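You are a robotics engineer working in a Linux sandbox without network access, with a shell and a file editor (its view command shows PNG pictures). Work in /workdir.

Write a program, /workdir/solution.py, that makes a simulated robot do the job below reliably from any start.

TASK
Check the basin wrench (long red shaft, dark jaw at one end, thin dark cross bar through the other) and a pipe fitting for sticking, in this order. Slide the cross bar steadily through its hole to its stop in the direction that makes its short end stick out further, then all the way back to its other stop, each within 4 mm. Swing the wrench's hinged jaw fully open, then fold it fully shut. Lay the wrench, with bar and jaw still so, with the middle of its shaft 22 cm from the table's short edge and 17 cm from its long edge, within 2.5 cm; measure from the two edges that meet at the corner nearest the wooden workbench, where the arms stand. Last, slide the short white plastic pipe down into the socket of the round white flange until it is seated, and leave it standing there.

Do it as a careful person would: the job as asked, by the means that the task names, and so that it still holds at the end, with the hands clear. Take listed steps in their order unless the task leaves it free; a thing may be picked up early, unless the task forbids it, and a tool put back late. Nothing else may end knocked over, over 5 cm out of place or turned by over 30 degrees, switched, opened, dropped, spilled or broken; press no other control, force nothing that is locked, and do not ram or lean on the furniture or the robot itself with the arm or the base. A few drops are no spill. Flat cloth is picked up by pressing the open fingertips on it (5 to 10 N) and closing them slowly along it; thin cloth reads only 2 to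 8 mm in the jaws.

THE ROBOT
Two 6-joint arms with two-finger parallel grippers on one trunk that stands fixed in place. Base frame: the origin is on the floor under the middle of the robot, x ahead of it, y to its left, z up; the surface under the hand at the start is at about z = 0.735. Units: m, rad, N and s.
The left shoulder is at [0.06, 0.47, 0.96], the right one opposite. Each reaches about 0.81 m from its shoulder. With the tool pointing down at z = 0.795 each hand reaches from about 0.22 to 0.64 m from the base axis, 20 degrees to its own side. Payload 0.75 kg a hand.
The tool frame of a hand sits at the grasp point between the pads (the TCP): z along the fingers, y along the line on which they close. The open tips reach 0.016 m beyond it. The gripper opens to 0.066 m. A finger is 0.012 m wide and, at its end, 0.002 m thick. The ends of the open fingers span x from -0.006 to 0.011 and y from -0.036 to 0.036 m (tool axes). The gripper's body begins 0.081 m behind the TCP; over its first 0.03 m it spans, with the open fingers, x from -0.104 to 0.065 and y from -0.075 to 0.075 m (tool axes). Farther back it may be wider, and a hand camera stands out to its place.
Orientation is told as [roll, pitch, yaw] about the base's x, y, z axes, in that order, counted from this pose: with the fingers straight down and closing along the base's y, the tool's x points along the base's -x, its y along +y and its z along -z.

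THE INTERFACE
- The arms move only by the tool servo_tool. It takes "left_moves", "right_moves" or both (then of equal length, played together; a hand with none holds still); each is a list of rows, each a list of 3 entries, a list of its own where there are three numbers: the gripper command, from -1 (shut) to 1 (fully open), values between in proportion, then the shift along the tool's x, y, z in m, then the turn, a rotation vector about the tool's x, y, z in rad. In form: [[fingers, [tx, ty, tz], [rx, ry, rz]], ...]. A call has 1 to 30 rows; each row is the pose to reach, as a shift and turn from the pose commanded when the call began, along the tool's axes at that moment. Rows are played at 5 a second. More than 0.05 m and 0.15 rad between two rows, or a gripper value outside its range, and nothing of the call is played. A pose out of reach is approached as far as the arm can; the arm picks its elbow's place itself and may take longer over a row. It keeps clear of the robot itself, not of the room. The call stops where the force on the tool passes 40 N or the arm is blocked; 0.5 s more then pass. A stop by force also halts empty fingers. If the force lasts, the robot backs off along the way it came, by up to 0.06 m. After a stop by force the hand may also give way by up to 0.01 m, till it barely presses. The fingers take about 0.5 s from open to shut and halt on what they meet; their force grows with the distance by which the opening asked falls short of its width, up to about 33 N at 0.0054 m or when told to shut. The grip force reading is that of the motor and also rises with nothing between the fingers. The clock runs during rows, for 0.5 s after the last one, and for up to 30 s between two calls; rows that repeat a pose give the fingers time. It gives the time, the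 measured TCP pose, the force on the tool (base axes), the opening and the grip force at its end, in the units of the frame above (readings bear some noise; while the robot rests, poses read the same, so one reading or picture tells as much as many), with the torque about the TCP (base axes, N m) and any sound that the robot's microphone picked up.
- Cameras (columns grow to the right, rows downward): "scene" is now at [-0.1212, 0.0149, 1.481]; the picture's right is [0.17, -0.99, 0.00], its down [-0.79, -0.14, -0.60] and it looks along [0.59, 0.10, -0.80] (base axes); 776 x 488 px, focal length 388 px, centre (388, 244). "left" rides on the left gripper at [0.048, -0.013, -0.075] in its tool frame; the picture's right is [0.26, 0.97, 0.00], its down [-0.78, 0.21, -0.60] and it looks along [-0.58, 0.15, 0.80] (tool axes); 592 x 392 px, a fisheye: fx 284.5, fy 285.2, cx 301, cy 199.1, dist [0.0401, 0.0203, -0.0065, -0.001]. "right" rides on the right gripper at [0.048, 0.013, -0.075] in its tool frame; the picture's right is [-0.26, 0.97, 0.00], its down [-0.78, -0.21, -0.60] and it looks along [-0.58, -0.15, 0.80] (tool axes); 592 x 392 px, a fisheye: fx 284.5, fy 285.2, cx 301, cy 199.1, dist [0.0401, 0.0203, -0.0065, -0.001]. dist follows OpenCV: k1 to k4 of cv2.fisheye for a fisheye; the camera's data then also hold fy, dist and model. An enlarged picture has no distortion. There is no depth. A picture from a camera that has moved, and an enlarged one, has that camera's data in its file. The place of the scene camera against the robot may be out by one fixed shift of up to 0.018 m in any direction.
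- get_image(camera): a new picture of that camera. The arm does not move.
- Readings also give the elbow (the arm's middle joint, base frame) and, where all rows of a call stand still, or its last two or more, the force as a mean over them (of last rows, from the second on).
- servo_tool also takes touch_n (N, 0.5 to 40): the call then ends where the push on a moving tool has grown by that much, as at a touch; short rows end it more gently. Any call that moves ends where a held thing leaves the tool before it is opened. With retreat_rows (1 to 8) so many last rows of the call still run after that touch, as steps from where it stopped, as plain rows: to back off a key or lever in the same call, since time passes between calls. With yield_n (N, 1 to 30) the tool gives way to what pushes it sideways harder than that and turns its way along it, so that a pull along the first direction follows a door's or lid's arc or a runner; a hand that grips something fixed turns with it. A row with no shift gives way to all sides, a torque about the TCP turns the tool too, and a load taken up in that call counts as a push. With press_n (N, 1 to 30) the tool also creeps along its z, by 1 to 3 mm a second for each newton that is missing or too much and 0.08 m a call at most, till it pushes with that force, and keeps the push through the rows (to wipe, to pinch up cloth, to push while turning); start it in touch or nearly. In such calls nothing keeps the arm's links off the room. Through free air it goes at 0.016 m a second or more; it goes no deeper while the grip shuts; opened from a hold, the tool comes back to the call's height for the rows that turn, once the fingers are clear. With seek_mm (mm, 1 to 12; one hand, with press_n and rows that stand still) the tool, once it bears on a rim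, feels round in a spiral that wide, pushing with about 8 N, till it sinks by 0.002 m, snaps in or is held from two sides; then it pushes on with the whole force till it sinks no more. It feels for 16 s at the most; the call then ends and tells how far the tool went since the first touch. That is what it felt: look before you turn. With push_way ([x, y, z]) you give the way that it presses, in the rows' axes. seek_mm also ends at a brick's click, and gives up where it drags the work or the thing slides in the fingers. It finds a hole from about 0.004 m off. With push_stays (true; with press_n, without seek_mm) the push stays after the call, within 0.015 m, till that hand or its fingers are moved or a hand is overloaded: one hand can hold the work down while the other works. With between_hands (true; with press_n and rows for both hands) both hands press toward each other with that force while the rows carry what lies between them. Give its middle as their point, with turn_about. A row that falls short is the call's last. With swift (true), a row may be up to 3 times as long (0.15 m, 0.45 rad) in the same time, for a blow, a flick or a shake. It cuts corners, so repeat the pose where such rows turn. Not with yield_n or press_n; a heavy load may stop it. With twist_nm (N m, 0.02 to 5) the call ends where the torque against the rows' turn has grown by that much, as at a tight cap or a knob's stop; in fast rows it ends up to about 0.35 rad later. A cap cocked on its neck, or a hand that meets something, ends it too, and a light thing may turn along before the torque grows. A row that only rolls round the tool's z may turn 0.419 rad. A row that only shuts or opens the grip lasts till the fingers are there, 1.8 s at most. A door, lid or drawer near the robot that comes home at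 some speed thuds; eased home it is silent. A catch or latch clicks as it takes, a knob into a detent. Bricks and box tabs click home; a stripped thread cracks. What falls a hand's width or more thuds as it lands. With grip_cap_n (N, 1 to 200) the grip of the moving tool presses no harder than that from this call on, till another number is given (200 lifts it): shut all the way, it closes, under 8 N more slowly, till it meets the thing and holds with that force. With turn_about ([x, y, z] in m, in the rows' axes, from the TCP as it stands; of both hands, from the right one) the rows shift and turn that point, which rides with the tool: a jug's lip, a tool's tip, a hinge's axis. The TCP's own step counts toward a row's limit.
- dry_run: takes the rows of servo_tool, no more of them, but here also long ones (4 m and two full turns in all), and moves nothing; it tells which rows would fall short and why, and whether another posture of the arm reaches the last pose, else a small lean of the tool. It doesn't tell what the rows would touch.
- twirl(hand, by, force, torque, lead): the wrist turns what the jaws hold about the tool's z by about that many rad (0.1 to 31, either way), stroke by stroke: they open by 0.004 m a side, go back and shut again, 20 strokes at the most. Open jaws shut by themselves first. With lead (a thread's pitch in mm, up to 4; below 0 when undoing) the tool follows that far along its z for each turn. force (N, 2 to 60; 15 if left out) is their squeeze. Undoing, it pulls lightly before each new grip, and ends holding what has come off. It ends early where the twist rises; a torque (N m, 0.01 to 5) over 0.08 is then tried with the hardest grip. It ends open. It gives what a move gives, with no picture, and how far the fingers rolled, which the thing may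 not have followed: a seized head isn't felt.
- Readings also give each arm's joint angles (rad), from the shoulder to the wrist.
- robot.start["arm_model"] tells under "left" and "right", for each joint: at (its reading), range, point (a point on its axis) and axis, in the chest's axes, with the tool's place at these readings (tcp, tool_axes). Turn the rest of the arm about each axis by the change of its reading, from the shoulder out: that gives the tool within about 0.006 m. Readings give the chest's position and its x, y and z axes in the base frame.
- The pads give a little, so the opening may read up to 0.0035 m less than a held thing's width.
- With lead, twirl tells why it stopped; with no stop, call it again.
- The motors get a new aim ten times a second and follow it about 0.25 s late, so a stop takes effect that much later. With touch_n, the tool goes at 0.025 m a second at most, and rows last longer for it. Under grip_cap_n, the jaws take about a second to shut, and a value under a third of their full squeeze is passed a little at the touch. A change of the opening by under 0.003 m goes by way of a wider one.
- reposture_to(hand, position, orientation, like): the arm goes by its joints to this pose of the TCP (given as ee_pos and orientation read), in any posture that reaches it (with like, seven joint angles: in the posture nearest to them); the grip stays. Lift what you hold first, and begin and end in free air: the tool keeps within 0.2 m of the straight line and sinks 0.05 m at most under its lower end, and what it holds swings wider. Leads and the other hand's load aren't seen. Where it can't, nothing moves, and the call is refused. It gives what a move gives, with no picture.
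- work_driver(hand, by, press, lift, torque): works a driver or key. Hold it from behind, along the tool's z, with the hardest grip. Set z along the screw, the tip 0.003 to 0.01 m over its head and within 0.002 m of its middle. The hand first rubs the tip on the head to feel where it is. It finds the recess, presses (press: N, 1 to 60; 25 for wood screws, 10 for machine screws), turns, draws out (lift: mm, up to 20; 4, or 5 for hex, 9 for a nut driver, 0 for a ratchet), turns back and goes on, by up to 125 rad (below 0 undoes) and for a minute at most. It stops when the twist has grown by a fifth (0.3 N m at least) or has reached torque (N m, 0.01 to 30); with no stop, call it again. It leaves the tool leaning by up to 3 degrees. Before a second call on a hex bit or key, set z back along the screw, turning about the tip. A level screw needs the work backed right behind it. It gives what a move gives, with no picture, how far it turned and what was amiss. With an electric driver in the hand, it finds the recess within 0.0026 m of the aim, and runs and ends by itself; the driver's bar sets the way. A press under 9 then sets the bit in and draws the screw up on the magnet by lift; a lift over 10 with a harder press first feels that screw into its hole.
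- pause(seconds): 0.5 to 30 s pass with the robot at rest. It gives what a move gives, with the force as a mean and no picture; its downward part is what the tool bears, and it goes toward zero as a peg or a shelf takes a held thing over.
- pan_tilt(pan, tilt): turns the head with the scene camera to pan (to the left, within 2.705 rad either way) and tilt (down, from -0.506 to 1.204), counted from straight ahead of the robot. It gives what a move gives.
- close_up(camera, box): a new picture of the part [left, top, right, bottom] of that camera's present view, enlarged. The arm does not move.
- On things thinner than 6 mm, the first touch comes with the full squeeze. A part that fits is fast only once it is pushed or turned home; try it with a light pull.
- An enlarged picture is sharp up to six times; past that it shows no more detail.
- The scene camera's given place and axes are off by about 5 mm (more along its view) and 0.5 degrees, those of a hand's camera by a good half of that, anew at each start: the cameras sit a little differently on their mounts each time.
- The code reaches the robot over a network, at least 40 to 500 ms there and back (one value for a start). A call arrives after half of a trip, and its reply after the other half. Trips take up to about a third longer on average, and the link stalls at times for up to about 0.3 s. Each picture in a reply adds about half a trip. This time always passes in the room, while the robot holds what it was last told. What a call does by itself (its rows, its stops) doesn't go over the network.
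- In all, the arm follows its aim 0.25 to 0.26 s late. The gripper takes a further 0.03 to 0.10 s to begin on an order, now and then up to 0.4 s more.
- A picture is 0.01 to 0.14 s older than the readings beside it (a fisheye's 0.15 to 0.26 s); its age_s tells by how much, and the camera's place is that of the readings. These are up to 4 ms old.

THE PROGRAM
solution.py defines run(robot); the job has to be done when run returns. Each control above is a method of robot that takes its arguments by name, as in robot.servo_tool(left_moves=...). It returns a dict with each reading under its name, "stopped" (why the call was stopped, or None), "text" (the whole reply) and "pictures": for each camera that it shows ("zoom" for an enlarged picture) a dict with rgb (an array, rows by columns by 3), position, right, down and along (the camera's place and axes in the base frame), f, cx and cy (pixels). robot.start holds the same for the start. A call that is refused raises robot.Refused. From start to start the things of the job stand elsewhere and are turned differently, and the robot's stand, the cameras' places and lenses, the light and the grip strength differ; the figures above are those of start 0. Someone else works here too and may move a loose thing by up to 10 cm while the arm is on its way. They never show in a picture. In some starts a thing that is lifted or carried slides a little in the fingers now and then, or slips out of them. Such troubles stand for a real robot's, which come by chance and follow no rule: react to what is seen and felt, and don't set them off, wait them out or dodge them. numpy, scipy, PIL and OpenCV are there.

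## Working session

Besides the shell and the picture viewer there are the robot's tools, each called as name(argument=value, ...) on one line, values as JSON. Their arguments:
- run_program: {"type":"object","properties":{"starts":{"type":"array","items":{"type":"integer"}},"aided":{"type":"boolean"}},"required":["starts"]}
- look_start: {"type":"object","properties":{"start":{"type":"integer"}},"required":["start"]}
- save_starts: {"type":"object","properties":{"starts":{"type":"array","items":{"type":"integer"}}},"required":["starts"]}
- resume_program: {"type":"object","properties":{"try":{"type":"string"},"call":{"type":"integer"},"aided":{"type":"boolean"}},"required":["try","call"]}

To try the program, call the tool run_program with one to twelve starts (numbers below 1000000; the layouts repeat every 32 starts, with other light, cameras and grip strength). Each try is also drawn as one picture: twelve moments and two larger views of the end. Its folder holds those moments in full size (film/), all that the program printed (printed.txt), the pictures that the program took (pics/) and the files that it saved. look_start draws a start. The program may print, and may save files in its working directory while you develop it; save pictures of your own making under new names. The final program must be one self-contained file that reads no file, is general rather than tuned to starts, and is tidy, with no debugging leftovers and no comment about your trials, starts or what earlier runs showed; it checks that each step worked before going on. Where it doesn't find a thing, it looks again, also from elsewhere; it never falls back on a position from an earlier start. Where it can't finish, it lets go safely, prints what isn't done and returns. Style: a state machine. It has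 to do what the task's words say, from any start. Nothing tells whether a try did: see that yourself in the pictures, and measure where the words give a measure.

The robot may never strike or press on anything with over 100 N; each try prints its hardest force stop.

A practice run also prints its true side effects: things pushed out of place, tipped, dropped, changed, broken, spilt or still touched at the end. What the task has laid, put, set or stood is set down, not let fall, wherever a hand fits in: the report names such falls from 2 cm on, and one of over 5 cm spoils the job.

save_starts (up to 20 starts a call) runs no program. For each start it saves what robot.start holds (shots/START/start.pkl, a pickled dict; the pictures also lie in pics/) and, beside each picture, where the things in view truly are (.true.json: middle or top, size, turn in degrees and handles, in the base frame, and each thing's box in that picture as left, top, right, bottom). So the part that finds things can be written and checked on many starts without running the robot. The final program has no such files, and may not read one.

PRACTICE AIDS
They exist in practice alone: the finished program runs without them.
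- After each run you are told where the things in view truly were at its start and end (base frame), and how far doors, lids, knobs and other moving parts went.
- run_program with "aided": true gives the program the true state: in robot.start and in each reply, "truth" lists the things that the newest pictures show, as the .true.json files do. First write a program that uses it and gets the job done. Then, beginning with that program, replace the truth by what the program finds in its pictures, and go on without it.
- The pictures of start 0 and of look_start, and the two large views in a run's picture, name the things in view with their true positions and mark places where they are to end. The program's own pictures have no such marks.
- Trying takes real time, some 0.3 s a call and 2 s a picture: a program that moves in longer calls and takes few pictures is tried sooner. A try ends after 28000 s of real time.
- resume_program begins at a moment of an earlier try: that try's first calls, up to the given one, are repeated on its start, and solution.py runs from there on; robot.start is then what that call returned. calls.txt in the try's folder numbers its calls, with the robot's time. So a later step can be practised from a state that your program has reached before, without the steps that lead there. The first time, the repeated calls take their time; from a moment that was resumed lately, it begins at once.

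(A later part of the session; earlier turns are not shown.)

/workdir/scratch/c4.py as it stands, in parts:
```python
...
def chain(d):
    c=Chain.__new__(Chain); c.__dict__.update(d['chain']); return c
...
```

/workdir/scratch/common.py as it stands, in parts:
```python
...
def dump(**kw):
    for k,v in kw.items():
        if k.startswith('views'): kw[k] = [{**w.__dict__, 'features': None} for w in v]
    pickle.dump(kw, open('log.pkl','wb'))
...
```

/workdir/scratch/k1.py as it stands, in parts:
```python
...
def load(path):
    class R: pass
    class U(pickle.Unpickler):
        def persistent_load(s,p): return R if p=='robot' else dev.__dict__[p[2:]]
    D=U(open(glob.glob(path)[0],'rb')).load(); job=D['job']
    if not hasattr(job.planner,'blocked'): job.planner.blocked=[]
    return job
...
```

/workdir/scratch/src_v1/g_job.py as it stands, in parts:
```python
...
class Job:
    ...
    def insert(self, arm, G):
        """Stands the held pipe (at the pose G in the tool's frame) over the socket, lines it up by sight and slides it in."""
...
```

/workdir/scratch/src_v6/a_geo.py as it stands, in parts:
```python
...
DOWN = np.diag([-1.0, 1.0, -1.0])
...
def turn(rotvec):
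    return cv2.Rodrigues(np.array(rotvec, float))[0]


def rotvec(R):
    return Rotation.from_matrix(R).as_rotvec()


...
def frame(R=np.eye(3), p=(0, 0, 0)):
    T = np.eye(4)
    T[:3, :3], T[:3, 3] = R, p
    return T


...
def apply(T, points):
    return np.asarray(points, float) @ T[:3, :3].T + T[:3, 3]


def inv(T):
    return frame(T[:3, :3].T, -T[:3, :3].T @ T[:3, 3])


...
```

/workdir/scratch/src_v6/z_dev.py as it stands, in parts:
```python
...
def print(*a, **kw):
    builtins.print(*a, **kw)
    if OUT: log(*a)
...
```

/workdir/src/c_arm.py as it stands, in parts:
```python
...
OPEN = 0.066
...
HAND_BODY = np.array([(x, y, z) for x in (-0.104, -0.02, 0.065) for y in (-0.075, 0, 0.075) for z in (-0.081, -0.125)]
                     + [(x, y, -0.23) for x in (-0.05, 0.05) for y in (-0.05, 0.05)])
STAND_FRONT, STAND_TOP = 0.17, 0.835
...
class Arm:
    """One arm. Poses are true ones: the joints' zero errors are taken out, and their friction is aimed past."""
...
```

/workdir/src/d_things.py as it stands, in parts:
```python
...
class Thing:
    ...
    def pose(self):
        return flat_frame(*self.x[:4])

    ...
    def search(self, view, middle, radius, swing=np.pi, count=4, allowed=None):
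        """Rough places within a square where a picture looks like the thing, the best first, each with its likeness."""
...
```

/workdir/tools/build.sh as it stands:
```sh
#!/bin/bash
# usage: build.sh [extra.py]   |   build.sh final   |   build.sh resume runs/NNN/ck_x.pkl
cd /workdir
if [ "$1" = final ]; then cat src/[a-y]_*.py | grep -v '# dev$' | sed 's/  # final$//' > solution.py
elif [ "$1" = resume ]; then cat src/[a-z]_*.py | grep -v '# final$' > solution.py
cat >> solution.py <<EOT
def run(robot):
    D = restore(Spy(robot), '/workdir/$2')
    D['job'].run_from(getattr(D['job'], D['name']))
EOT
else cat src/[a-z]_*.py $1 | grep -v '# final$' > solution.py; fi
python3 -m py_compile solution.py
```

```bash
cd /workdir; tools/build.sh; cat tools/dev.py 2>/dev/null | head -80; ls tools; cat scratch/q4.py; cat scratch/k1.py
```

```text
import sys, glob, json, os
for _f in sorted(glob.glob('/workdir/src/[a-z]_*.py')): exec(compile(''.join('\n' if l.endswith('# final\n') else l for l in open(_f)), _f, 'exec'))
def save(path, im): cv2.imwrite(path, np.ascontiguousarray(np.clip(im,0,255).astype(np.uint8)[..., ::-1]) if im.ndim == 3 else im)
def grid(ims, cols, w=None):
    if w: ims = [cv2.resize(i, (w, int(i.shape[0]*w/i.shape[1])), interpolation=cv2.INTER_AREA) for i in ims]
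    H = max(i.shape[0] for i in ims); W = max(i.shape[1] for i in ims); rows = (len(ims)+cols-1)//cols
    out = np.zeros((H*rows, W*cols, 3), np.uint8)
    for k, i in enumerate(ims):
        if i.ndim == 2: i = np.dstack([i]*3)
        out[k//cols*H:k//cols*H+i.shape[0], k%cols*W:k%cols*W+i.shape[1]] = i
    return out
def load_view(path):
    d = json.load(open(path[:-4]+'.json')); d['rgb'] = cv2.imread(path)[..., ::-1].copy(); return View(d)
def ortho(view, T, xr, yr, res):
    xs = np.arange(xr[0], xr[1], res); ys = np.arange(yr[1], yr[0], -res); A, B = np.meshgrid(xs, ys)
    uv = view.project(apply(T, np.dstack([A, B, 0*A]))).astype(np.float32)
    return cv2.remap(view.rgb, uv[..., 0], uv[..., 1], cv2.INTER_CUBIC)
def marks(view, fit, v=0, scale=1):
    im = cv2.resize(view.rgb, None, fx=scale, fy=scale, interpolation=cv2.INTER_CUBIC)
    for m, h in zip(fit.marks, fit.hit):
        if m[0] == v: cv2.circle(im, tuple(((m[1:3]+0.5)*scale*8-4).astype(int).tolist()), 8, (0, 255, 0) if h > 0.4 else (0, 80, 255), -1, cv2.LINE_AA, 3)
    return im
def crop(im, uv, m=20, size=400):
    lo = uv.min(0)-m; hi = uv.max(0)+m; c = (lo+hi)/2; s = (hi-lo).max()
    M = np.array([[size/s, 0, size/2-c[0]*size/s], [0, size/s, size/2-c[1]*size/s]])
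    return cv2.warpAffine(im, M, (size, size), flags=cv2.INTER_CUBIC)
def views_of(run, key='views'):
    D = pickle.load(open(f'/workdir/runs/{run}/log.pkl','rb')); out = []
    for d in D[key]:
        v = View.__new__(View); v.__dict__.update(d); v.white = whiteness(v.rgb); out.append(v)
    return out, D

_PICS = {}
def records(run, kind=None, name=None):
    """Kept records of a run, with their views loaded."""
    run = sorted(glob.glob(f'/workdir/runs/{run}*'))[0]
    out = []
    if run not in _PICS:
        _PICS[run] = [(p, json.load(open(p[:-4] + '.json'))) for p in sorted(glob.glob(run + '/pics/*zoom.png'))]
    for r in pickle.load(open(run + '/log.pkl', 'rb')):
        if (kind and r['kind'] != kind) or (name and r.get('name') != name): continue
        views = []
        for m in r['views']:
            v = View.__new__(View); v.__dict__.update(m); v.features = None; v.rgb = None
            for p, j in _PICS[run]:
                if abs(j['f'] - m['f']) < 0.2 and norm(np.array(j['position']) - m['told'][:3, 3]) < 0.0003 and norm(np.array(j['along']) - m['told'][:3, 2]) < 0.002:
                    rgb = cv2.imread(p)[..., ::-1].copy()
                    if int(rgb.astype(np.int64).sum()) == m['sum']: v.rgb, v.path = rgb, p; break
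            if v.rgb is None: continue
            if m['blind'] is not None: v.blind = np.unpackbits(m['blind'])[:v.rgb[..., 0].size].reshape(v.rgb.shape[:2]) > 0
            views.append(v)
        out.append({**r, 'views': views, 'run': os.path.basename(run)})
    return out
base.py
brief.sh
build.sh
dev.py
ed.py
eng.py
ins.sh
kin.py
load.py
models.py
mont.py
sum.sh
tab.py
from q0 import *
for run,m,t in cases(sys.argv[1] if len(sys.argv)>1 else '0[34]*'):
    b,tiles,true=scene_case(run,m,t); th=b.pipe
    fl=b.flange.sightings([max(tiles,key=lambda v:-norm(v.project(true['flange'][:3])-[388,244]))],true['flange'],0.03)[0][1]
    x=true['white pipe'].copy(); x[:2]+=fl.x[:2]-true['flange'][:2]
    t0=time.time(); C=[(s,f,th.merit(v,f)) for s,f,v in candidates(b,th,tiles)]; t0=time.time()-t0
    good=[c for c in C if norm(c[1].x[:2]-x[:2])<0.035]; bad=[c for c in C if norm(c[1].x[:2]-x[:2])>0.035 and c[2]>0.5]
    fm=lambda l: ' '.join('%.2f/%.2f/%dmm'%(s,m,norm(f.x[:2]-x[:2])*1000) for s,f,m in l[:3])
    print(run[4:].ljust(9),'%.1fs'%t0,'true',fm(good),'| false',fm(bad),'<<<<' if not good or (bad and bad[0][0]>0.7*good[0][0]) or norm(good[0][1].x[:2]-x[:2])>0.006 else '',flush=True)
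import sys; sys.path.insert(0,'tools')
import dev
from dev import *
def load(path):
    class R: pass
    class U(pickle.Unpickler):
        def persistent_load(s,p): return R if p=='robot' else dev.__dict__[p[2:]]
    D=U(open(glob.glob(path)[0],'rb')).load(); job=D['job']
    if not hasattr(job.planner,'blocked'): job.planner.blocked=[]
    return job
if __name__=='__main__':
    job=load(sys.argv[1]); p=job.planner
    t=time.time(); c,b=p.berth(job.flange_home); print(c,(b[:2]-job.bench.goal[:2])*1000,np.degrees(b[3]),p.passages(job.wrench,b),time.time()-t)
    for yaw in np.arange(-1.2,1.3,0.2):
        x=np.r_[job.bench.goal[:2],job.wrench.x[2],job.wrench.x[3]+yaw,job.wrench.x[4:]]; d=job.wrench.discs(x,top=False)
        print(round(np.degrees(x[3])),'clut %.1f exp %.1f flange %.1f pipe %.1f'%(job.bench.clutter_gap(d)*1000,job.bench.exposure(d),disc_gap(d,job.flange.discs())*1000,disc_gap(d,job.pipe.discs())*1000),[(round(float(a),2),b) for a,b in p.passages(job.wrench,x)])
```

```bash
cd /workdir; cut -c1-220 runs/046_start101/out.txt | head -120
```

```text
== set_up W 376,-108,745 y1 t0 | 0.008 | 0.2 | P 252,-333,746 y-4 t0 | F 380,-293,751 y-90 t0
   find basin wrench [(0.37, 0.58, [0.372, -0.104]), (0.36, 0.59, [0.371, -0.104]), (0.18, 0.42, [0.317, -0.105]), (0.16, 0.4, [0.317, -0.105]), (0.15, 0.34, [0.33, -0.105])]
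   parts [0.57, 0.47, 0.83] [ 0.2  0.1  0.   1.2  0.4 16.2] slide 3.9 jaw 1.0
table [ 0.458  -0.5993  0.735  -1.5672] 0.68 lift 0.01 goal [ 0.3266 -0.2098  0.735 ]
   find flange [(0.6, 0.9, [0.381, -0.29]), (0.22, 0.52, [0.586, -0.024]), (0.2, 0.52, [0.276, -0.026]), (0.17, 0.34, [0.361, -0.266]), (0.15, 0.39, [0.281, -0.039])]
== calibrate W 376,-108,745 y1 t0 | 0.008 | 0.2 | P 252,-333,746 y-4 t0 | F 380,-293,751 y-90 t0
   track basin wrench [(0.39, 0.67, [0.0, 0.0, 0.0, 0.0])]
   parts [0.61, 0.52, 0.83] [ 0.1  0.1  0.   0.9  0.3 12.7] slide 8.5 jaw -0.4
   track flange [(0.55, 0.97, [-1.0, -1.0, 0.0, 0.0])]
calibrated right 8 825 True [-0.   -0.02 -0.02 -1.37  1.3  -0.6 ] [-1.8 -4.1 -1.6] [-0.26 -0.16  0.07] 0.12
   track basin wrench [(0.42, 0.67, [-0.0, -0.0, 0.0, 1.0])]
   parts [0.61, 0.54, 0.83] [ 0.1  0.1  0.   0.9  0.3 12.6] slide 8.4 jaw -0.3
   track flange [(0.58, 0.97, [-0.0, 0.0, 0.0, 0.0])]
   depth [(0.76, np.float64(-0.4)), (0.75, np.float64(-0.5)), (0.76, np.float64(-0.4))]
lined up right basin wrench [ 1.2  5.5  0.4 10. ]
== survey W 376,-108,745 y1 t0 | 0.008 | 0.2 | P 252,-333,746 y-4 t0 | F 380,-293,751 y-90 t0
   track basin wrench [(0.41, 0.67, [-0.0, -0.0, 0.0, 1.0])]
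   parts [0.62, 0.63, 0.83] [ 0.1  0.1  0.   0.9  0.3 12.5] slide 7.8 jaw -0.2
   track flange [(0.66, 0.97, [-0.0, -0.0, 0.0, 0.0])]
   find white pipe [(0.41, 0.9, [0.252, -0.331]), (0.25, 0.69, [0.268, -0.332]), (0.15, 0.44, [0.551, -0.23]), (0.15, 0.33, [0.216, -0.155]), (0.14, 0.4, [0.221, -0.167])]
   track white pipe [(0.45, 0.98, [-0.0, -0.0, 0.0, 1.0])]
== slide_bar_out W 376,-108,745 y1 t0 | 0.008 | 0.2 | P 252,-333,746 y-4 t0 | F 380,-293,751 y-90 t0
room 3.61 0.7 [ 0.39676966 -0.12501407  0.744       0.02807812  0.00780775 -0.00418553]
plan basin wrench 0 0.0 right [48. 43. 86.  0. 51. 47.]
   track basin wrench [(0.48, 0.69, [-1.0, -1.0, 0.0, -4.0])]
   parts [0.59, 0.0, 0.84] [ 0.5  0.1  0.   1.2 10.  23. ] slide 12.5 jaw -1.7
   down [-0.3 -0.4 -1.1  0.8  4.6  3.6]
   down [-0.6 -0.9 -1.2 -3.   5.7  2. ]
   down [-1.2 -1.3 -1.  -4.8  7.9  2.3]
   held 0.0167 [-1.1 -0.4 -1.1 -5.8  2.7  2.3] W 376,-109,745 y1 t0 | 0.0082 | 0.1 | P 252,-333,746 y-4 t0 | F 380,-293,751 y-90 t0
   lifted 0.018 [-0.6 -2.  -2.7 -8.1  3.3 -3.3] W 377,-110,760 y1 t0 | 0.0082 | 0.1 | P 252,-333,746 y-4 t0 | F 380,-293,751 y-90 t0
   carried [-1.4 -2.  -0.  -3.1  6.2 -5. ] 0.0167 W 397,-129,763 y1 t0 | 0.0082 | 0.1 | P 252,-333,746 y-4 t0 | F 380,-293,751 y-90 t0
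   set [-0.8  0.7  0.1  4.4  0.8  0.8] W 397,-127,745 y2 t0 | 0.0082 | 0.1 | P 252,-333,746 y-4 t0 | F 380,-293,751 y-90 t0
   track basin wrench [(0.48, 0.7, [1.0, 1.0, 0.0, -1.0])]
   parts [0.63, 0.0, 0.83] [ 0.5  0.1  0.   1.2 10.  24.2] slide 12.5 jaw -1.6
plan basin wrench 1 0.12 right [ 54.  28. 115.   0.  36. 138.]
   track basin wrench [(0.34, 0.73, [-1.0, 1.0, 0.0, 4.0])]
   parts [0.58, 0.87, 0.0] [  0.1   0.1   0.    1.5   0.2 100. ] slide 7.9 jaw -0.2
   down [ 0.2  0.2  0.2 -0.3 -1.8 -1.8]
   down [ 0.3 -0.5 -0.2 -2.2  0.4 -1.4]
   down [ 0.1 -0.7 -0.5 -3.   1.8 -1. ]
   held 0.0088 [-0.2 -0.7 -0.7 -0.4  6.3 -0.9] W 398,-127,745 y2 t0 | 0.0081 | -0.0 | P 252,-333,746 y-4 t0 | F 380,-293,751 y-90 t0
   press 4.7
   stroke [ 1.2  3.8 -2.1  8.6 -1.4  3.8] 0.0087 W 398,-130,746 y3 t2 | 0.03 | -0.0 | P 252,-333,746 y-4 t0 | F 380,-293,751 y-90 t0
   track basin wrench [(0.27, 0.69, [-0.0, -3.0, 0.0, 31.0])]
   parts [0.4, 0.86, 0.0] [  0.1   0.1   0.    1.5   0.2 100. ] slide 30.0 jaw -0.2
== slide_bar_back W 398,-130,745 y3 t0 | 0.03 | -0.0 | P 252,-333,746 y-4 t0 | F 380,-293,751 y-90 t0
plan basin wrench 1 0.01 right [ 52.  26. 120.   0.  34. 133.]
   track basin wrench [(0.11, 0.27, [-19.0, 18.0, 0.0, 6.0])]
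Trouble: the basin wrench is not where it was
== recover W 309,-106,745 y3 t0 | 0.03 | 0.0 | P 252,-333,746 y-4 t0 | F 380,-293,751 y-90 t0
== survey W 309,-106,745 y3 t0 | 0.03 | 0.0 | P 252,-333,746 y-4 t0 | F 380,-293,751 y-90 t0
   track basin wrench [(0.03, 0.24, [-24.0, 28.0, 0.0, 7.0])]
   find basin wrench [(0.46, 0.72, [0.309, -0.103]), (0.45, 0.72, [0.309, -0.103]), (0.27, 0.54, [0.298, -0.104]), (0.25, 0.53, [0.286, -0.105]), (0.19, 0.42, [0.277, -0.105])]
   parts [0.64, 0.0, 0.85] [ 0.4  0.1  0.   1.5 10.  18.4] slide 34.7 jaw -0.6
   track basin wrench [(0.39, 0.71, [-0.0, -0.0, 0.0, 1.0])]
   parts [0.63, 0.0, 0.86] [ 0.3  0.1  0.   1.3 10.  16. ] slide 34.7 jaw -0.9
   track flange [(0.53, 0.97, [-0.0, -0.0, 0.0, 0.0])]
   track white pipe [(0.49, 0.95, [-0.0, 0.0, 0.0, -1.0])]
== slide_bar_back W 309,-106,745 y3 t0 | 0.03 | 0.0 | P 252,-333,746 y-4 t0 | F 380,-293,751 y-90 t0
plan basin wrench 1 1.39 right [ 63.  25. 123.   9.  37. 136.]
   track basin wrench [(0.24, 0.53, [-2.0, 0.0, 0.0, 8.0])]
   parts [0.45, 0.59, 0.0] [  0.1   0.1   0.    1.5   0.3 100. ] slide 29.7 jaw -0.9
   down [ 12.4  -2.3  51.8  53.  -33.2  91.8]
Trouble: the fingers came down on something
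== recover W 309,-106,745 y3 t0 | 0.03 | 0.0 | P 252,-333,746 y-4 t0 | F 380,-293,751 y-90 t0
== survey W 309,-106,745 y3 t0 | 0.03 | 0.0 | P 252,-333,746 y-4 t0 | F 380,-293,751 y-90 t0
   track basin wrench [(0.44, 0.72, [2.0, -0.0, 0.0, -8.0])]
   parts [0.62, 0.0, 0.88] [ 0.3  0.1  0.   1.3 10.  16.2] slide 34.4 jaw -0.6
   track flange [(0.55, 0.95, [0.0, 0.0, 0.0, 0.0])]
   track white pipe [(0.37, 0.98, [0.0, -0.0, 0.0, 1.0])]
== slide_bar_back W 309,-106,745 y3 t0 | 0.03 | 0.0 | P 252,-333,746 y-4 t0 | F 380,-293,751 y-90 t0
plan basin wrench 1 1.39 right [ 64.  26. 121.   9.  38. -43.]
   track basin wrench [(0.24, 0.73, [-0.0, 0.0, 0.0, 1.0])]
   parts [0.62, 0.75, 0.91] [ 0.1  0.2  0.   1.4  0.4 14.9] slide 30.5 jaw -3.4
   down [-11.1 -33.9  74.7 -46.7  80.8  -3.8]
Trouble: the fingers came down on something
== recover W 309,-106,745 y3 t0 | 0.03 | 0.0 | P 252,-333,746 y-4 t0 | F 380,-293,751 y-90 t0
== survey W 309,-106,745 y3 t0 | 0.03 | 0.0 | P 252,-333,746 y-4 t0 | F 380,-293,751 y-90 t0
   track basin wrench [(0.37, 0.71, [0.0, -0.0, 0.0, -2.0])]
   parts [0.63, 0.0, 0.86] [ 0.3  0.1  0.   1.3 10.  16.1] slide 35.2 jaw -1.0
   track flange [(0.57, 0.97, [-0.0, -0.0, 0.0, 0.0])]
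   track white pipe [(0.55, 0.97, [-0.0, 0.0, 0.0, -1.0])]
== slide_bar_back W 309,-106,745 y3 t0 | 0.03 | 0.0 | P 252,-333,746 y-4 t0 | F 380,-293,751 y-90 t0
room 1.99 2.03 [ 0.4089491  -0.16327405  0.744       0.26041852  0.03047647 -0.01692301]
plan basin wrench 1 1.99 right [ 63.  25. 123.   9.  37. 136.]
   track basin wrench [(0.24, 0.55, [-3.0, 0.0, 0.0, 8.0])]
   parts [0.38, 0.7, 0.0] [  0.1   0.3   0.    3.    0.2 100. ] slide 29.9 jaw -1.0
Trouble: the right arm was stopped: stopped in row 5 (right hand): the force on the tool passed its limit at 46 N (the readings are from after the stop) (hand on the robot's body); the commanded pose is now the measured 
== recover W 309,-106,745 y3 t0 | 0.03 | 0.0 | P 252,-333,746 y-4 t0 | F 380,-293,751 y-90 t0
== survey W 309,-106,745 y3 t0 | 0.03 | 0.0 | P 252,-333,746 y-4 t0 | F 380,-293,751 y-90 t0
   track basin wrench [(0.39, 0.71, [2.0, -1.0, 0.0, -11.0])]
   parts [0.62, 0.0, 0.88] [ 0.3  0.1  0.   1.4 10.  16.3] slide 34.6 jaw -0.6
   track flange [(0.53, 0.97, [-0.0, 0.0, 0.0, 0.0])]
   track white pipe [(0.37, 0.93, [0.0, 0.0, 0.0, -1.0])]
== slide_bar_back W 309,-106,745 y3 t0 | 0.03 | 0.0 | P 252,-333,746 y-4 t0 | F 380,-293,751 y-90 t0
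room 1.99 2.05 [ 0.4088393  -0.16323933  0.744       0.26032319  0.0299347  -0.01089519]
plan basin wrench 1 1.99 right [ 64.  26. 121.   9.  38. -43.]
   track basin wrench [(0.22, 0.79, [0.0, 0.0, 0.0, 4.0])]
   parts [0.7, 0.78, 0.93] [ 0.1  0.2  0.   1.4  0.3 12.4] slide 30.2 jaw -1.5
   down [ 14.1 -11.9  38.8   9.3  -6.7 -77.8]
Trouble: the fingers came down on something
== recover W 309,-106,745 y3 t0 | 0.03 | 0.0 | P 252,-333,746 y-4 t0 | F 380,-293,751 y-90 t0
== survey W 309,-106,745 y3 t0 | 0.03 | 0.0 | P 252,-333,746 y-4 t0 | F 380,-293,751 y-90 t0
   track basin wrench [(0.38, 0.72, [0.0, -0.0, 0.0, -4.0])]
   parts [0.63, 0.0, 0.86] [ 0.3  0.1  0.   1.3 10.  16.1] slide 34.9 jaw -1.0
   track flange [(0.54, 0.97, [0.0, 0.0, 0.0, 0.0])]
   track white pipe [(0.61, 0.94, [0.0, 0.0, 0.0, -3.0])]
== slide_bar_back W 309,-106,745 y3 t0 | 0.03 | 0.0 | P 252,-333,746 y-4 t0 | F 380,-293,751 y-90 t0
room 2.59 2.03 [ 0.40894827 -0.16330035  0.744       0.26065149  0.03023591 -0.01681009]
plan basin wrench 0 0.0 right [55. 37. 98.  0. 45. 52.]
   track basin wrench [(0.38, 0.69, [-2.0, -1.0, 0.0, 1.0])]
   parts [0.56, 0.55, 0.86] [ 0.1  0.1  0.   1.1  0.2 17.1] slide 30.2 jaw -2.2
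   down [ -5.   -1.9  -0.3  -0.9  23.2 -13.5]
   down [ -4.4   0.4  -0.6   1.4  20.5 -14.1]
   down [-2.2  0.9 -0.2  2.   8.9 -4.6]
   held 0.0164 [-1.9  1.  -0.3  2.   8.9 -4.6] W 309,-105,745 y3 t0 | 0.0298 | 0.1 | P 252,-333,746 y-4 t0 | F 380,-293,751 y-90 t0
   lifted 0.046 [-3.   0.3 -0.   2.5 11.4 -5.3] W 308,-106,763 y3 t0 | 0.0298 | 0.1 | P 252,-333,746 y-4 t0 | F 380,-293,751 y-90 t0
   carried [-1.4  0.3  0.3  0.3  1.8 -3.8] 0.0166 W 409,-165,791 y15 t10 | 0.0298 | -0.0 | P 252,-333,746 y-4 t0 | F 380,-293,751 y-90 t0
   set [ 1.4  2.   1.3  8.2 -3.7 -3.8] W 412,-163,745 y15 t0 | 0.0298 | -0.0 | P 252,-333,746 y-4 t0 | F 380,-293,751 y-90 t0
```

```bash
cd /workdir; ls runs/046_start101 | head -50; grep -n "servo_tool" runs/046_start101/trace.txt | sed -n 38,75p | cut -c1-330
```

```text
calls.txt
ck_029_survey.pkl
ck_035_slide_bar_out.pkl
ck_067_slide_bar_back.pkl
ck_069_survey.pkl
ck_077_slide_bar_back.pkl
ck_087_survey.pkl
ck_094_slide_bar_back.pkl
ck_104_survey.pkl
ck_111_slide_bar_back.pkl
ck_119_survey.pkl
ck_127_slide_bar_back.pkl
ck_137_survey.pkl
ck_144_slide_bar_back.pkl
ck_176_swing_jaw.pkl
ck_192_swing_jaw.pkl
ck_210_lay_wrench.pkl
ck_246_check_wrench.pkl
ck_248_survey.pkl
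ck_254_seat_pipe.pkl
ck_268_find_socket.pkl
ck_270_enter_socket.pkl
ck_275_push_home.pkl
ck_284_check_all.pkl
film
film.png
log.pkl
out.txt
pics
printed.txt
solution.py
trace.txt
65:65 servo_tool {} t=157.4 right p=[0.2787, -0.189, 0.8067] o=[0.007, 0.036, -1.477] F=[-1.1, -0.3, -8.9] T=[0.39, -0.24, -0.03] w=0.0298 g=0.0 
66:66 servo_tool {} t=159.3 right p=[0.2797, -0.1892, 0.8077] o=[0.008, 0.033, -1.477] F=[-0.3, -1.4, -8.6] T=[0.37, -0.22, -0.04] w=0.0659 g=0.1 
68:68 servo_tool {} t=162.0 right p=[0.2794, -0.188, 0.8098] o=[0.002, 0.031, -1.452] F=[-6.7, -7.0, 2.0] T=[0.23, -0.12, -0.11] w=0.0659 g=0.1 
70:70 servo_tool {} t=169.7 right p=[0.2995, -0.5531, 1.05] o=[0.014, -0.029, -0.021] F=[1.8, 0.9, -8.2] T=[-0.22, -0.35, -0.07] w=0.0659 g=0.0 
78:78 servo_tool {} t=189.7 right p=[0.2113, -0.1604, 0.8523] o=[-0.052, 0.109, -1.398] F=[1.2, 1.6, 6.7] T=[-0.39, 0.2, 0.14] w=0.0659 g=0.1 right hand out of reach, approached as far as the arm can: row 27 (row 27: the arm would meet the robot's body; short by 0.011 m and 0.035 rad)
80:80 servo_tool {} t=192.6 right p=[0.2099, -0.1605, 0.8509] o=[-0.056, 0.105, -1.407] F=[-0.8, -1.9, 3.3] T=[0.1, -0.05, -0.04] w=0.0299 g=0.0 
81:81 servo_tool {} t=194.2 right p=[0.2048, -0.163, 0.829] o=[-0.068, 0.084, -1.382] F=[2.3, 1.7, 5.3] T=[-0.35, 0.2, 0.14] w=0.0299 g=0.1 right hand out of reach, approached as far as the arm can: row 4 (row 4: the arm would meet the robot's body; short by 0.016 m and 0.017 rad)
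82:82 servo_tool {} t=195.9 right p=[0.2031, -0.1673, 0.8279] o=[-0.073, 0.07, -1.349] F=[3.3, 5.5, 3.3] T=[-0.3, 0.32, 0.02] w=0.0299 g=0.1 right hand out of reach, approached as far as the arm can: row 4 (row 4: the arm would meet the robot's body; short by 0.005 m and 0.0 rad)
83:83 servo_tool {} t=196.9 right p=[0.2029, -0.1675, 0.8277] o=[-0.073, 0.07, -1.349] F=[3.5, 5.2, 3.4] T=[-0.26, 0.3, -0.02] w=0.0299 g=0.1 right hand out of reach, approached as far as the arm can: row 1 (row 1: the arm would meet the robot's body; short by 0.012 m and 0.052 rad)
84:84 servo_tool {} t=198.3 right p=[0.2109, -0.1758, 0.8749] o=[-0.044, 0.099, -1.255] F=[1.3, 3.4, -7.1] T=[0.21, -0.14, -0.07] w=0.0299 g=0.1 
85:85 servo_tool {} t=200.1 right p=[0.2112, -0.1759, 0.8765] o=[-0.042, 0.1, -1.253] F=[-1.2, -1.2, -7.9] T=[0.36, -0.19, -0.09] w=0.0451 g=0.1 
86:86 servo_tool {} t=202.3 right p=[0.2077, -0.1841, 0.986] o=[0.009, 0.141, -1.117] F=[1.0, 0.9, -8.7] T=[0.39, -0.17, -0.03] w=0.0451 g=0.1 
87:87 servo_tool {} t=204.2 right p=[0.2078, -0.184, 0.9872] o=[0.007, 0.14, -1.115] F=[0.4, -0.1, -8.3] T=[0.43, -0.19, -0.01] w=0.0658 g=0.0 
88:88 servo_tool {} t=210.1 right p=[0.3268, -0.5619, 1.0744] o=[0.005, -0.032, 0.028] F=[3.3, 0.2, -7.8] T=[-0.1, -0.42, -0.04] w=0.0658 g=0.0 
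95:95 servo_tool {} t=219.6 right p=[0.1975, -0.1638, 0.8501] o=[0.113, -0.073, 1.674] F=[2.7, 2.0, 7.1] T=[-0.38, 0.22, 0.09] w=0.0658 g=0.1 right hand out of reach, approached as far as the arm can: row 19 (row 19: the arm would meet the robot's body; short by 0.036 m and 0.087 rad)
97:97 servo_tool {} t=222.7 right p=[0.1965, -0.1646, 0.849] o=[0.115, -0.072, 1.67] F=[2.9, 2.8, 5.3] T=[-0.39, 0.17, 0.12] w=0.0298 g=0.0 
98:98 servo_tool {} t=224.0 right p=[0.1934, -0.1699, 0.8464] o=[0.129, -0.061, 1.67] F=[1.4, 5.1, -0.5] T=[0.13, -0.17, 0.02] w=0.0298 g=0.1 right hand out of reach, approached as far as the arm can: row 2 (row 2: the arm would meet the robot's body; short by 0.011 m and 0.017 rad)
99:99 servo_tool {} t=226.2 right p=[0.1902, -0.1757, 0.8499] o=[0.157, -0.045, 1.676] F=[0.3, -3.7, 3.4] T=[0.1, -0.01, -0.11] w=0.0298 g=0.0 right hand out of reach, approached as far as the arm can: row 7 (row 7: the arm would meet the robot's body; short by 0.009 m and 0.017 rad)
100:100 servo_tool {} t=227.7 right p=[0.1788, -0.1906, 0.8502] o=[0.206, 0.009, 1.691] F=[0.9, 0.4, 7.0] T=[-0.31, 0.27, 0.08] w=0.0298 g=0.0 right hand out of reach, approached as far as the arm can: row 3 (row 3: the arm would meet the robot's body; short by 0.008 m and 0.017 rad)
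101:101 servo_tool {} t=228.9 right p=[0.1715, -0.2232, 0.9209] o=[0.304, 0.059, 1.693] F=[-0.8, 0.2, -8.8] T=[0.19, -0.23, -0.04] w=0.0298 g=0.1 
102:102 servo_tool {} t=230.8 right p=[0.172, -0.2238, 0.9234] o=[0.304, 0.059, 1.693] F=[-0.4, 1.1, -9.1] T=[0.22, -0.3, -0.06] w=0.0449 g=0.0 
103:103 servo_tool {} t=233.2 right p=[0.163, -0.2418, 1.0585] o=[0.396, 0.084, 1.763] F=[-1.5, 0.6, -9.1] T=[0.3, -0.34, -0.07] w=0.0449 g=0.2 
104:104 servo_tool {} t=235.0 right p=[0.1628, -0.2419, 1.0596] o=[0.396, 0.084, 1.765] F=[-0.1, 0.7, -7.3] T=[0.23, -0.08, -0.04] w=0.0659 g=0.1 
105:105 servo_tool {} t=242.3 right p=[0.2978, -0.5878, 1.1061] o=[-0.086, 0.061, -0.047] F=[0.9, 0.8, 6.2] T=[0.05, 0.19, 0.0] w=0.0659 g=0.0 
112:112 servo_tool {} t=256.1 right p=[0.1566, -0.1887, 0.8456] o=[-0.225, 0.022, -1.451] F=[3.0, 1.4, 6.3] T=[-0.28, 0.2, 0.15] w=0.0659 g=0.0 right hand out of reach, approached as far as the arm can: row 28 (row 28: the arm would meet the robot's body; short by 0.016 m and 0.035 rad)
114:114 servo_tool {} t=259.0 right p=[0.1588, -0.1889, 0.8449] o=[-0.216, 0.021, -1.45] F=[2.6, -3.1, 2.5] T=[-0.02, 0.06, -0.14] w=0.0321 g=8.0 
115:115 servo_tool {} t=260.6 right p=[0.1613, -0.1887, 0.844] o=[-0.223, 0.026, -1.461] F=[2.4, -2.8, 5.0] T=[0.23, 0.06, 0.05] w=0.0358 g=0.3 stops so far: 1, the hardest at 46 N | stopped in row 5 (right hand): the force on the tool passed its limit at 46 N (the readings are from after the stop) (hand on the robot's body); th
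116:116 servo_tool {} t=261.9 right p=[0.1597, -0.1887, 0.8444] o=[-0.23, 0.024, -1.464] F=[0.4, -2.5, -2.7] T=[0.24, 0.03, -0.07] w=0.0318 g=6.7 stops so far: 1, the hardest at 46 N
117:117 servo_tool {} t=263.9 right p=[0.1612, -0.1874, 0.8452] o=[-0.223, 0.031, -1.468] F=[3.3, 5.7, -1.5] T=[-0.38, 0.21, 0.11] w=0.0507 g=0.0 stops so far: 1, the hardest at 46 N
118:118 servo_tool {} t=265.9 right p=[0.1607, -0.1852, 0.9044] o=[-0.222, 0.044, -1.466] F=[0.0, -0.4, -10.1] T=[0.39, -0.24, -0.06] w=0.0507 g=0.0 stops so far: 1, the hardest at 46 N
119:119 servo_tool {} t=267.7 right p=[0.1609, -0.1847, 0.9054] o=[-0.22, 0.045, -1.466] F=[1.6, 2.4, -8.0] T=[0.18, -0.1, -0.02] w=0.0655 g=0.1 stops so far: 1, the hardest at 46 N
120:120 servo_tool {} t=275.0 right p=[0.325, -0.4847, 1.0251] o=[0.061, 0.012, -0.255] F=[0.7, 1.1, -8.3] T=[0.01, -0.42, -0.05] w=0.0655 g=0.0 stops so far: 1, the hardest at 46 N
121:121 servo_tool {} t=277.2 right p=[0.2973, -0.5516, 1.0497] o=[0.023, -0.03, -0.03] F=[1.8, 0.5, -9.2] T=[-0.1, -0.45, -0.05] w=0.0655 g=0.1 stops so far: 1, the hardest at 46 N
128:128 servo_tool {} t=290.3 right p=[0.2162, -0.1615, 0.847] o=[0.079, -0.085, 1.607] F=[2.6, 2.3, 5.8] T=[-0.31, 0.25, 0.0] w=0.0655 g=0.1 right hand out of reach, approached as far as the arm can: row 25 (row 25: the arm would meet the robot's body; short by 0.016 m and 0.035 rad) | stops so far: 1, the hardest at 46 N
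130:130 servo_tool {} t=293.4 right p=[0.2152, -0.1613, 0.8461] o=[0.08, -0.084, 1.608] F=[-0.4, -2.1, 3.3] T=[0.31, -0.13, -0.05] w=0.0299 g=0.1 stops so far: 1, the hardest at 46 N
131:131 servo_tool {} t=295.0 right p=[0.2073, -0.1608, 0.8176] o=[0.097, -0.059, 1.628] F=[1.9, 2.0, 5.9] T=[-0.33, 0.19, 0.03] w=0.0299 g=0.0 right hand out of reach, approached as far as the arm can: row 4 (row 4: the arm would meet the robot's body; short by 0.006 m and 0.017 rad) | stops so far: 1, the hardest at 46 N
132:132 servo_tool {} t=296.5 right p=[0.2052, -0.1688, 0.8147] o=[0.11, -0.035, 1.616] F=[2.7, 5.3, -0.6] T=[0.25, -0.29, -0.01] w=0.0299 g=0.2 right hand out of reach, approached as far as the arm can: row 3 (row 3: the arm would meet the robot's body; short by 0.004 m and 0.0 rad) | stops so far: 1, the hardest at 46 N
133:133 servo_tool {} t=297.5 right p=[0.2049, -0.1692, 0.8145] o=[0.112, -0.033, 1.617] F=[2.5, 5.6, 0.6] T=[0.14, -0.18, 0.0] w=0.0299 g=0.1 right hand out of reach, approached as far as the arm can: row 1 (row 1: the arm would meet the robot's body; short by 0.006 m and 0.017 rad) | stops so far: 1, the hardest at 46 N
```

View /workdir/runs/046_start101/film.png

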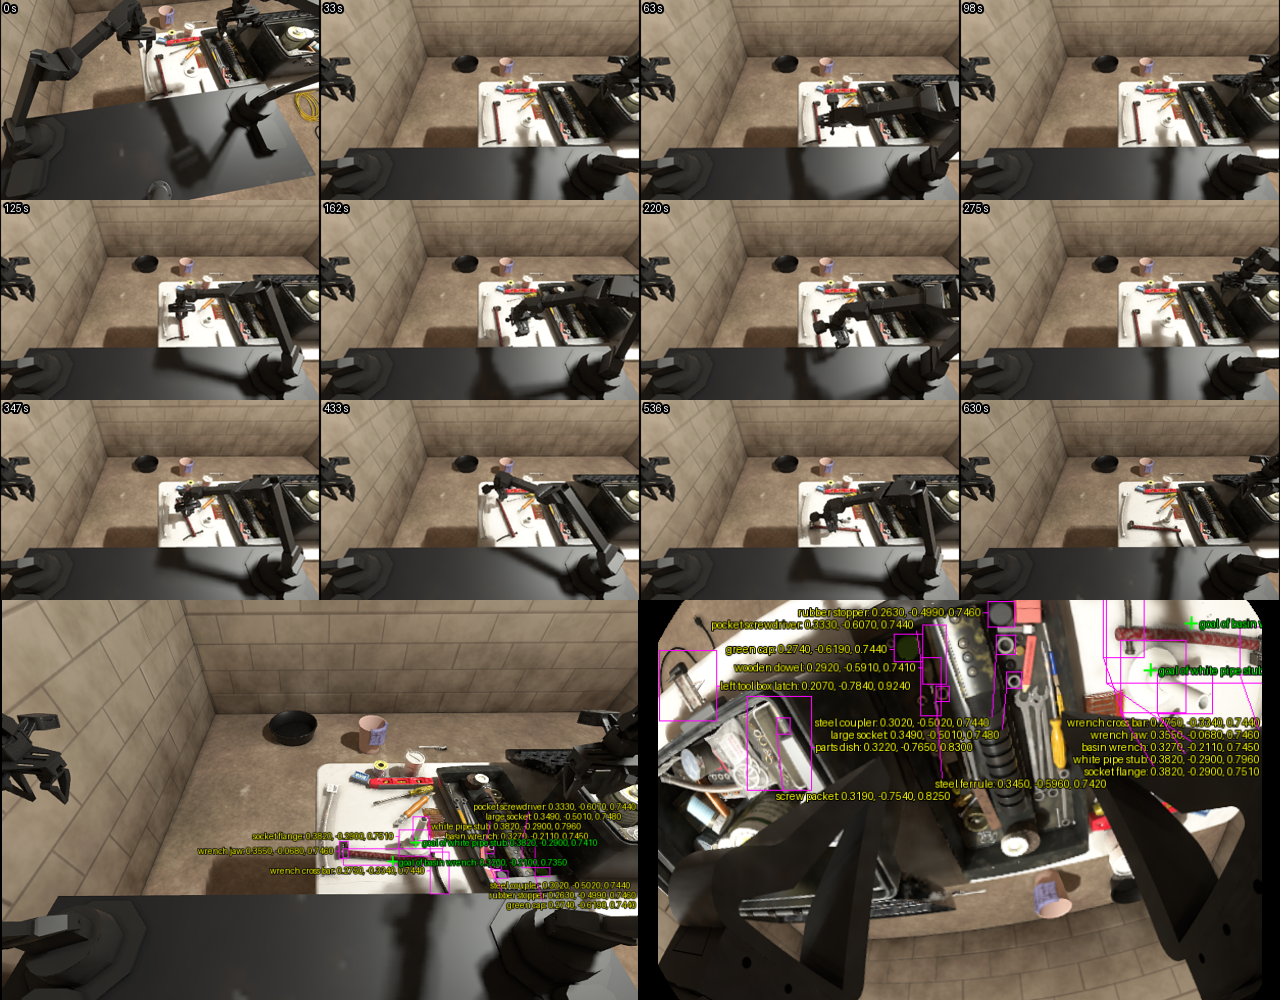

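```bash
cd /workdir; grep -l "meet the robot" runs/0[34]*/trace.txt | while read f; do echo $f $(grep -c "meet the robot" $f); done; grep -h "out of reach" runs/04[2-6]*/trace.txt | sed 's/.*out of reach//' | sed 's/[0-9.]\+/N/g' | sort | uniq -c | sort -rn | head; grep -l dry_run scratch/*.py
```

```text
runs/046_start101/trace.txt 13
runs/046_start133/trace.txt 1
     10 , approached as far as the arm can: row N (row N: the arm would meet the robot's body; short by N m and N rad)
      4 , approached as far as the arm can: row N (row N: the arm would meet the robot's body; short by N m and N rad) | stops so far: N, the hardest at N N
```

```bash
cd /workdir; grep -h "meet the robot" runs/046_start133/trace.txt | cut -c1-300; cat > scratch/e30.py <<'EOF'
def run(robot):
    import re
    arm = Arm(robot, 'right')
    out = []
    P0 = arm.chain.pose(arm.q)
    def ask(poses, opening):
        back = inv(P0)
        rows = [[2 * opening / OPEN - 1, (back @ P)[:3, 3].tolist(), rotvec((back @ P)[:3, :3]).tolist()] for P in poses]
        return robot.dry_run(right_moves=rows)['text']
    k = 0
    for opening in (0.066, 0.03):
      for lean, roll in ((0, 0), (0.4, 0), (-0.4, 0), (0, 0.15)):
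        for yaw in np.arange(-2, 3) * np.pi / 4:
          for z in (0.75, 0.79, 0.83):
            if opening < 0.05 and (lean or roll): continue
            R = turn(Z * yaw) @ turn(X * roll) @ turn(Y * lean) @ DOWN
            xs = np.linspace(0.30, 0.15, 26)
            poses = [frame(R, (0.35, -0.16, 0.85))] + [frame(R, (x, -0.16, z)) for x in xs]
            try: t = ask(poses, opening)
            except robot.Refused as e: t = 'refused ' + str(e)
            if k < 3: print(t)
            k += 1
            out.append((opening, lean, roll, yaw, z, poses, t))
    pickle.dump(out, open('dry.pkl', 'wb'))
EOF
tools/build.sh scratch/e30.py
```

```text
170 servo_tool {} t=337.0 right p=[0.3406, -0.2859, 0.8306] o=[-0.042, 0.844, 2.932] F=[7.9, 7.0, -11.3] T=[0.22, 0.36, 0.21] w=0.0451 g=0.1 right hand out of reach, approached as far as the arm can: row 4 (row 4: the arm would meet the robot's body; short by 0.013 m and 0.0 rad)
```

run_program(starts=[5], aided=true)

```text
start 5: the program ran to its end; ended at 22 s after 75 calls; force stops 0; side effects: none; picture: runs/047_start5/film.png
truly, at the start (base frame, m): wrench cross bar middle [0.248, -0.08, 0.744], slid to 0.008 (shut 0.0, open 0.03); wrench jaw middle [0.521, -0.117, 0.746], turned to 0.2 degrees (shut 0.0, open 60.0); basin wrench middle [0.376, -0.108, 0.745], turned 1.0 degrees; folding table top [0.45, -0.6, 0.735], turned -90.0 degrees; white pipe stub middle [0.252, -0.333, 0.746], turned -4.0 degrees; socket flange middle [0.38, -0.293, 0.751], turned -90.0 degrees; bagged supply tube middle [0.445, -0.041, 0.745], turned -2.0 degrees; large roller wheel middle [0.453, -0.256, 0.747], turned to 0.7 degrees (shut 0.0, open 360.0); midget wrench pouch middle [0.455, -0.375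, 0.738], turned -1.0 degrees; amber screwdriver middle [0.399, -0.453, 0.751], turned -179.0 degrees; spline roller middle [0.512, -0.322, 0.747], turned -48.0 degrees; carpenter pencil middle [0.329, -0.475, 0.741], turned -18.0 degrees; rubber eraser block middle [0.265, -0.466, 0.747], turned -10.0 degrees; large socket middle [0.349, -0.501, 0.748], turned 0.0 degrees; brass slug middle [0.314, -0.485, 0.741], turned 0.0 degrees; dark nut middle [0.298, -0.483, 0.741], turned 0.0 degrees
truly, at the end (base frame, m): wrench cross bar middle [0.248, -0.08, 0.744], slid to 0.008 (shut 0.0, open 0.03); wrench jaw middle [0.521, -0.117, 0.746], turned to 0.2 degrees (shut 0.0, open 60.0); basin wrench middle [0.376, -0.108, 0.745], turned 1.0 degrees; folding table top [0.45, -0.6, 0.735], turned -90.0 degrees; white pipe stub middle [0.252, -0.333, 0.746], turned -4.0 degrees; socket flange middle [0.38, -0.293, 0.751], turned -90.0 degrees; bagged supply tube middle [0.445, -0.041, 0.745], turned -2.0 degrees; large roller wheel middle [0.453, -0.256, 0.747], turned to 0.7 degrees (shut 0.0, open 360.0); midget wrench pouch middle [0.455, -0.375, 0.738], turned -1.0 degrees; amber screwdriver middle [0.399, -0.453, 0.751], turned -179.0 degrees; spline roller middle [0.512, -0.322, 0.747], turned -48.0 degrees; carpenter pencil middle [0.329, -0.475, 0.741], turned -18.0 degrees; rubber eraser block middle [0.265, -0.466, 0.747], turned -10.0 degrees; large socket middle [0.349, -0.501, 0.748], turned 0.0 degrees; brass slug middle [0.314, -0.485, 0.741], turned 0.0 degrees; dark nut middle [0.298, -0.483, 0.741], turned 0.0 degrees
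truly, parts that move: wrench cross bar slides from 0 (shut) to 30 (open) mm: 8 at the start, 8 to 8 on the way, 8 at the end; wrench jaw turns from 0 (shut) to 60 (open) degrees: 0.2 at the start, 0.2 to 0.2 on the way, 0.2 at the end; large roller wheel turns from 0 (shut) to 360 (open) degrees: 0.7 at the start, 0.7 to 0.7 on the way, 0.7 at the end
right hand would fall short: row 11, 12, 13, 14, 15, 16, 17, 18, 19, 20, 21, 22, 23, 24, 25, 26, 27 (row 11: the arm would meet the robot's body; short by 0.004 m and 0.0 rad; no clear posture reaches the last pose from here)
right hand would fall short: row 14, 15, 16, 17, 18, 19, 20, 21, 22, 23, 24, 25, 26, 27 (row 14: the arm would meet the robot's body; short by 0.005 m and 0.0 rad; no clear posture reaches the last pose from here)
right hand would fall short: row 17, 18, 19, 20, 21, 22, 23, 24, 25, 26, 27 (row 17: the arm would meet the robot's body; short by 0.007 m and 0.0 rad; no clear posture reaches the last pose from here)
```

```bash
cd /workdir; cat > scratch/r1.py <<'EOF'
import sys; sys.path.insert(0,'tools')
from dev import *
import re
D=pickle.load(open('runs/047_start5/dry.pkl','rb'))
def room(T):
    p=apply(T,HAND_BODY); return np.maximum(p[:,0]-STAND_FRONT,p[:,2]-STAND_TOP).min()
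for o,lean,roll,yaw,z,poses,t in D:
    m=re.search(r'\(row (\d+): ([^;]*); short by ([\d.]+)',t)
    if not m: print(o,lean,roll,round(yaw,2),z,t[:80]); continue
    r=int(m[1]); T=poses[r-1].copy(); T[0,3]+=float(m[3])
    print(o,lean,roll,round(yaw,2),z,'x=%.3f'%T[0,3],'room %.3f'%room(T),m[2][:40])
EOF
python3 scratch/r1.py
```

```text
0.066 0 0 -1.57 0.75 x=0.250 room 0.005 the arm would meet the robot's body
0.066 0 0 -1.57 0.79 x=0.233 room 0.036 the arm would meet the robot's body
0.066 0 0 -1.57 0.83 x=0.217 room 0.076 the arm would meet the robot's body
0.066 0 0 -0.79 0.75 x=0.239 room -0.004 the arm would meet the robot's body
0.066 0 0 -0.79 0.79 x=0.232 room 0.036 the arm would meet the robot's body
0.066 0 0 -0.79 0.83 x=0.213 room 0.076 the arm would meet the robot's body
0.066 0 0 0.0 0.75 x=0.239 room 0.004 the arm would meet the robot's body
0.066 0 0 0.0 0.79 x=0.198 room 0.036 the arm would meet the robot's body
0.066 0 0 0.0 0.83 x=0.187 room 0.076 the arm would meet the robot's body
0.066 0 0 0.79 0.75 x=0.239 room -0.004 the arm would meet the robot's body
0.066 0 0 0.79 0.79 x=0.232 room 0.036 the arm would meet the robot's body
0.066 0 0 0.79 0.83 x=0.213 room 0.076 the arm would meet the robot's body
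0.066 0 0 1.57 0.75 x=0.250 room 0.005 the arm would meet the robot's body
0.066 0 0 1.57 0.79 x=0.233 room 0.036 the arm would meet the robot's body
0.066 0 0 1.57 0.83 x=0.217 room 0.076 the arm would meet the robot's body
0.066 0.4 0 -1.57 0.75 x=0.250 room 0.005 the arm would meet the robot's body
0.066 0.4 0 -1.57 0.79 x=0.234 room -0.011 the arm would meet the robot's body
0.066 0.4 0 -1.57 0.83 x=0.218 room 0.029 the arm would meet the robot's body
0.066 0.4 0 -0.79 0.75 x=0.221 room 0.015 the arm would meet the robot's body
0.066 0.4 0 -0.79 0.79 x=0.218 room 0.030 the arm would meet the robot's body
0.066 0.4 0 -0.79 0.83 x=0.211 room 0.062 the arm would meet the robot's body
0.066 0.4 0 0.0 0.75 x=0.182 room 0.015 the arm would meet the robot's body
0.066 0.4 0 0.0 0.79 x=0.189 room 0.055 the arm would meet the robot's body
0.066 0.4 0 0.0 0.83 x=0.190 room 0.070 the arm would meet the robot's body
0.066 0.4 0 0.79 0.75 x=0.221 room 0.015 the arm would meet the robot's body
0.066 0.4 0 0.79 0.79 x=0.218 room 0.030 the arm would meet the robot's body
0.066 0.4 0 0.79 0.83 x=0.211 room 0.062 the arm would meet the robot's body
0.066 0.4 0 1.57 0.75 x=0.250 room 0.005 the arm would meet the robot's body
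0.066 0.4 0 1.57 0.79 x=0.234 room -0.011 the arm would meet the robot's body
0.066 0.4 0 1.57 0.83 x=0.218 room 0.029 the arm would meet the robot's body
0.066 -0.4 0 -1.57 0.75 x=0.250 room 0.005 the arm would meet the robot's body
0.066 -0.4 0 -1.57 0.79 x=0.234 room 0.004 the arm would meet the robot's body
0.066 -0.4 0 -1.57 0.83 x=0.219 room 0.044 the arm would meet the robot's body
0.066 -0.4 0 -0.79 0.75 x=0.264 room -0.024 the arm would meet the robot's body
0.066 -0.4 0 -0.79 0.79 x=0.248 room 0.004 the arm would meet the robot's body
0.066 -0.4 0 -0.79 0.83 x=0.217 room 0.044 the arm would meet the robot's body
0.066 -0.4 0 0.0 0.75 x=0.266 room 0.005 the arm would meet the robot's body
0.066 -0.4 0 0.0 0.79 x=0.245 room 0.004 the arm would meet the robot's body
0.066 -0.4 0 0.0 0.83 x=0.190 room 0.044 the arm would meet the robot's body
0.066 -0.4 0 0.79 0.75 x=0.264 room -0.024 the arm would meet the robot's body
0.066 -0.4 0 0.79 0.79 x=0.249 room 0.004 the arm would meet the robot's body
0.066 -0.4 0 0.79 0.83 x=0.217 room 0.044 the arm would meet the robot's body
0.066 -0.4 0 1.57 0.75 x=0.250 room 0.005 the arm would meet the robot's body
0.066 -0.4 0 1.57 0.79 x=0.235 room 0.004 the arm would meet the robot's body
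0.066 -0.4 0 1.57 0.83 x=0.219 room 0.044 the arm would meet the robot's body
0.066 0 0.15 -1.57 0.75 x=0.263 room 0.007 the arm would meet the robot's body
0.066 0 0.15 -1.57 0.79 x=0.241 room 0.024 the arm would meet the robot's body
0.066 0 0.15 -1.57 0.83 x=0.220 room 0.064 the arm would meet the robot's body
0.066 0 0.15 -0.79 0.75 x=0.248 room -0.016 the arm would meet the robot's body
0.066 0 0.15 -0.79 0.79 x=0.241 room 0.024 the arm would meet the robot's body
0.066 0 0.15 -0.79 0.83 x=0.217 room 0.064 the arm would meet the robot's body
0.066 0 0.15 0.0 0.75 x=0.238 room 0.003 the arm would meet the robot's body
0.066 0 0.15 0.0 0.79 x=0.203 room 0.024 the arm would meet the robot's body
0.066 0 0.15 0.0 0.83 x=0.188 room 0.064 the arm would meet the robot's body
0.066 0 0.15 0.79 0.75 x=0.230 room 0.006 the arm would meet the robot's body
0.066 0 0.15 0.79 0.79 x=0.223 room 0.035 the arm would meet the robot's body
0.066 0 0.15 0.79 0.83 x=0.210 room 0.064 the arm would meet the robot's body
0.066 0 0.15 1.57 0.75 x=0.231 room 0.006 the arm would meet the robot's body
0.066 0 0.15 1.57 0.79 x=0.226 room 0.046 the arm would meet the robot's body
0.066 0 0.15 1.57 0.83 x=0.215 room 0.075 the arm would meet the robot's body
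0.03 0 0 -1.57 0.75 x=0.250 room 0.005 the arm would meet the robot's body
0.03 0 0 -1.57 0.79 x=0.233 room 0.036 the arm would meet the robot's body
0.03 0 0 -1.57 0.83 x=0.217 room 0.076 the arm would meet the robot's body
0.03 0 0 -0.79 0.75 x=0.239 room -0.004 the arm would meet the robot's body
0.03 0 0 -0.79 0.79 x=0.232 room 0.036 the arm would meet the robot's body
0.03 0 0 -0.79 0.83 x=0.213 room 0.076 the arm would meet the robot's body
0.03 0 0 0.0 0.75 x=0.239 room 0.004 the arm would meet the robot's body
0.03 0 0 0.0 0.79 x=0.198 room 0.036 the arm would meet the robot's body
0.03 0 0 0.0 0.83 x=0.187 room 0.076 the arm would meet the robot's body
0.03 0 0 0.79 0.75 x=0.239 room -0.004 the arm would meet the robot's body
0.03 0 0 0.79 0.79 x=0.232 room 0.036 the arm would meet the robot's body
0.03 0 0 0.79 0.83 x=0.213 room 0.076 the arm would meet the robot's body
0.03 0 0 1.57 0.75 x=0.250 room 0.005 the arm would meet the robot's body
0.03 0 0 1.57 0.79 x=0.233 room 0.036 the arm would meet the robot's body
0.03 0 0 1.57 0.83 x=0.217 room 0.076 the arm would meet the robot's body
```

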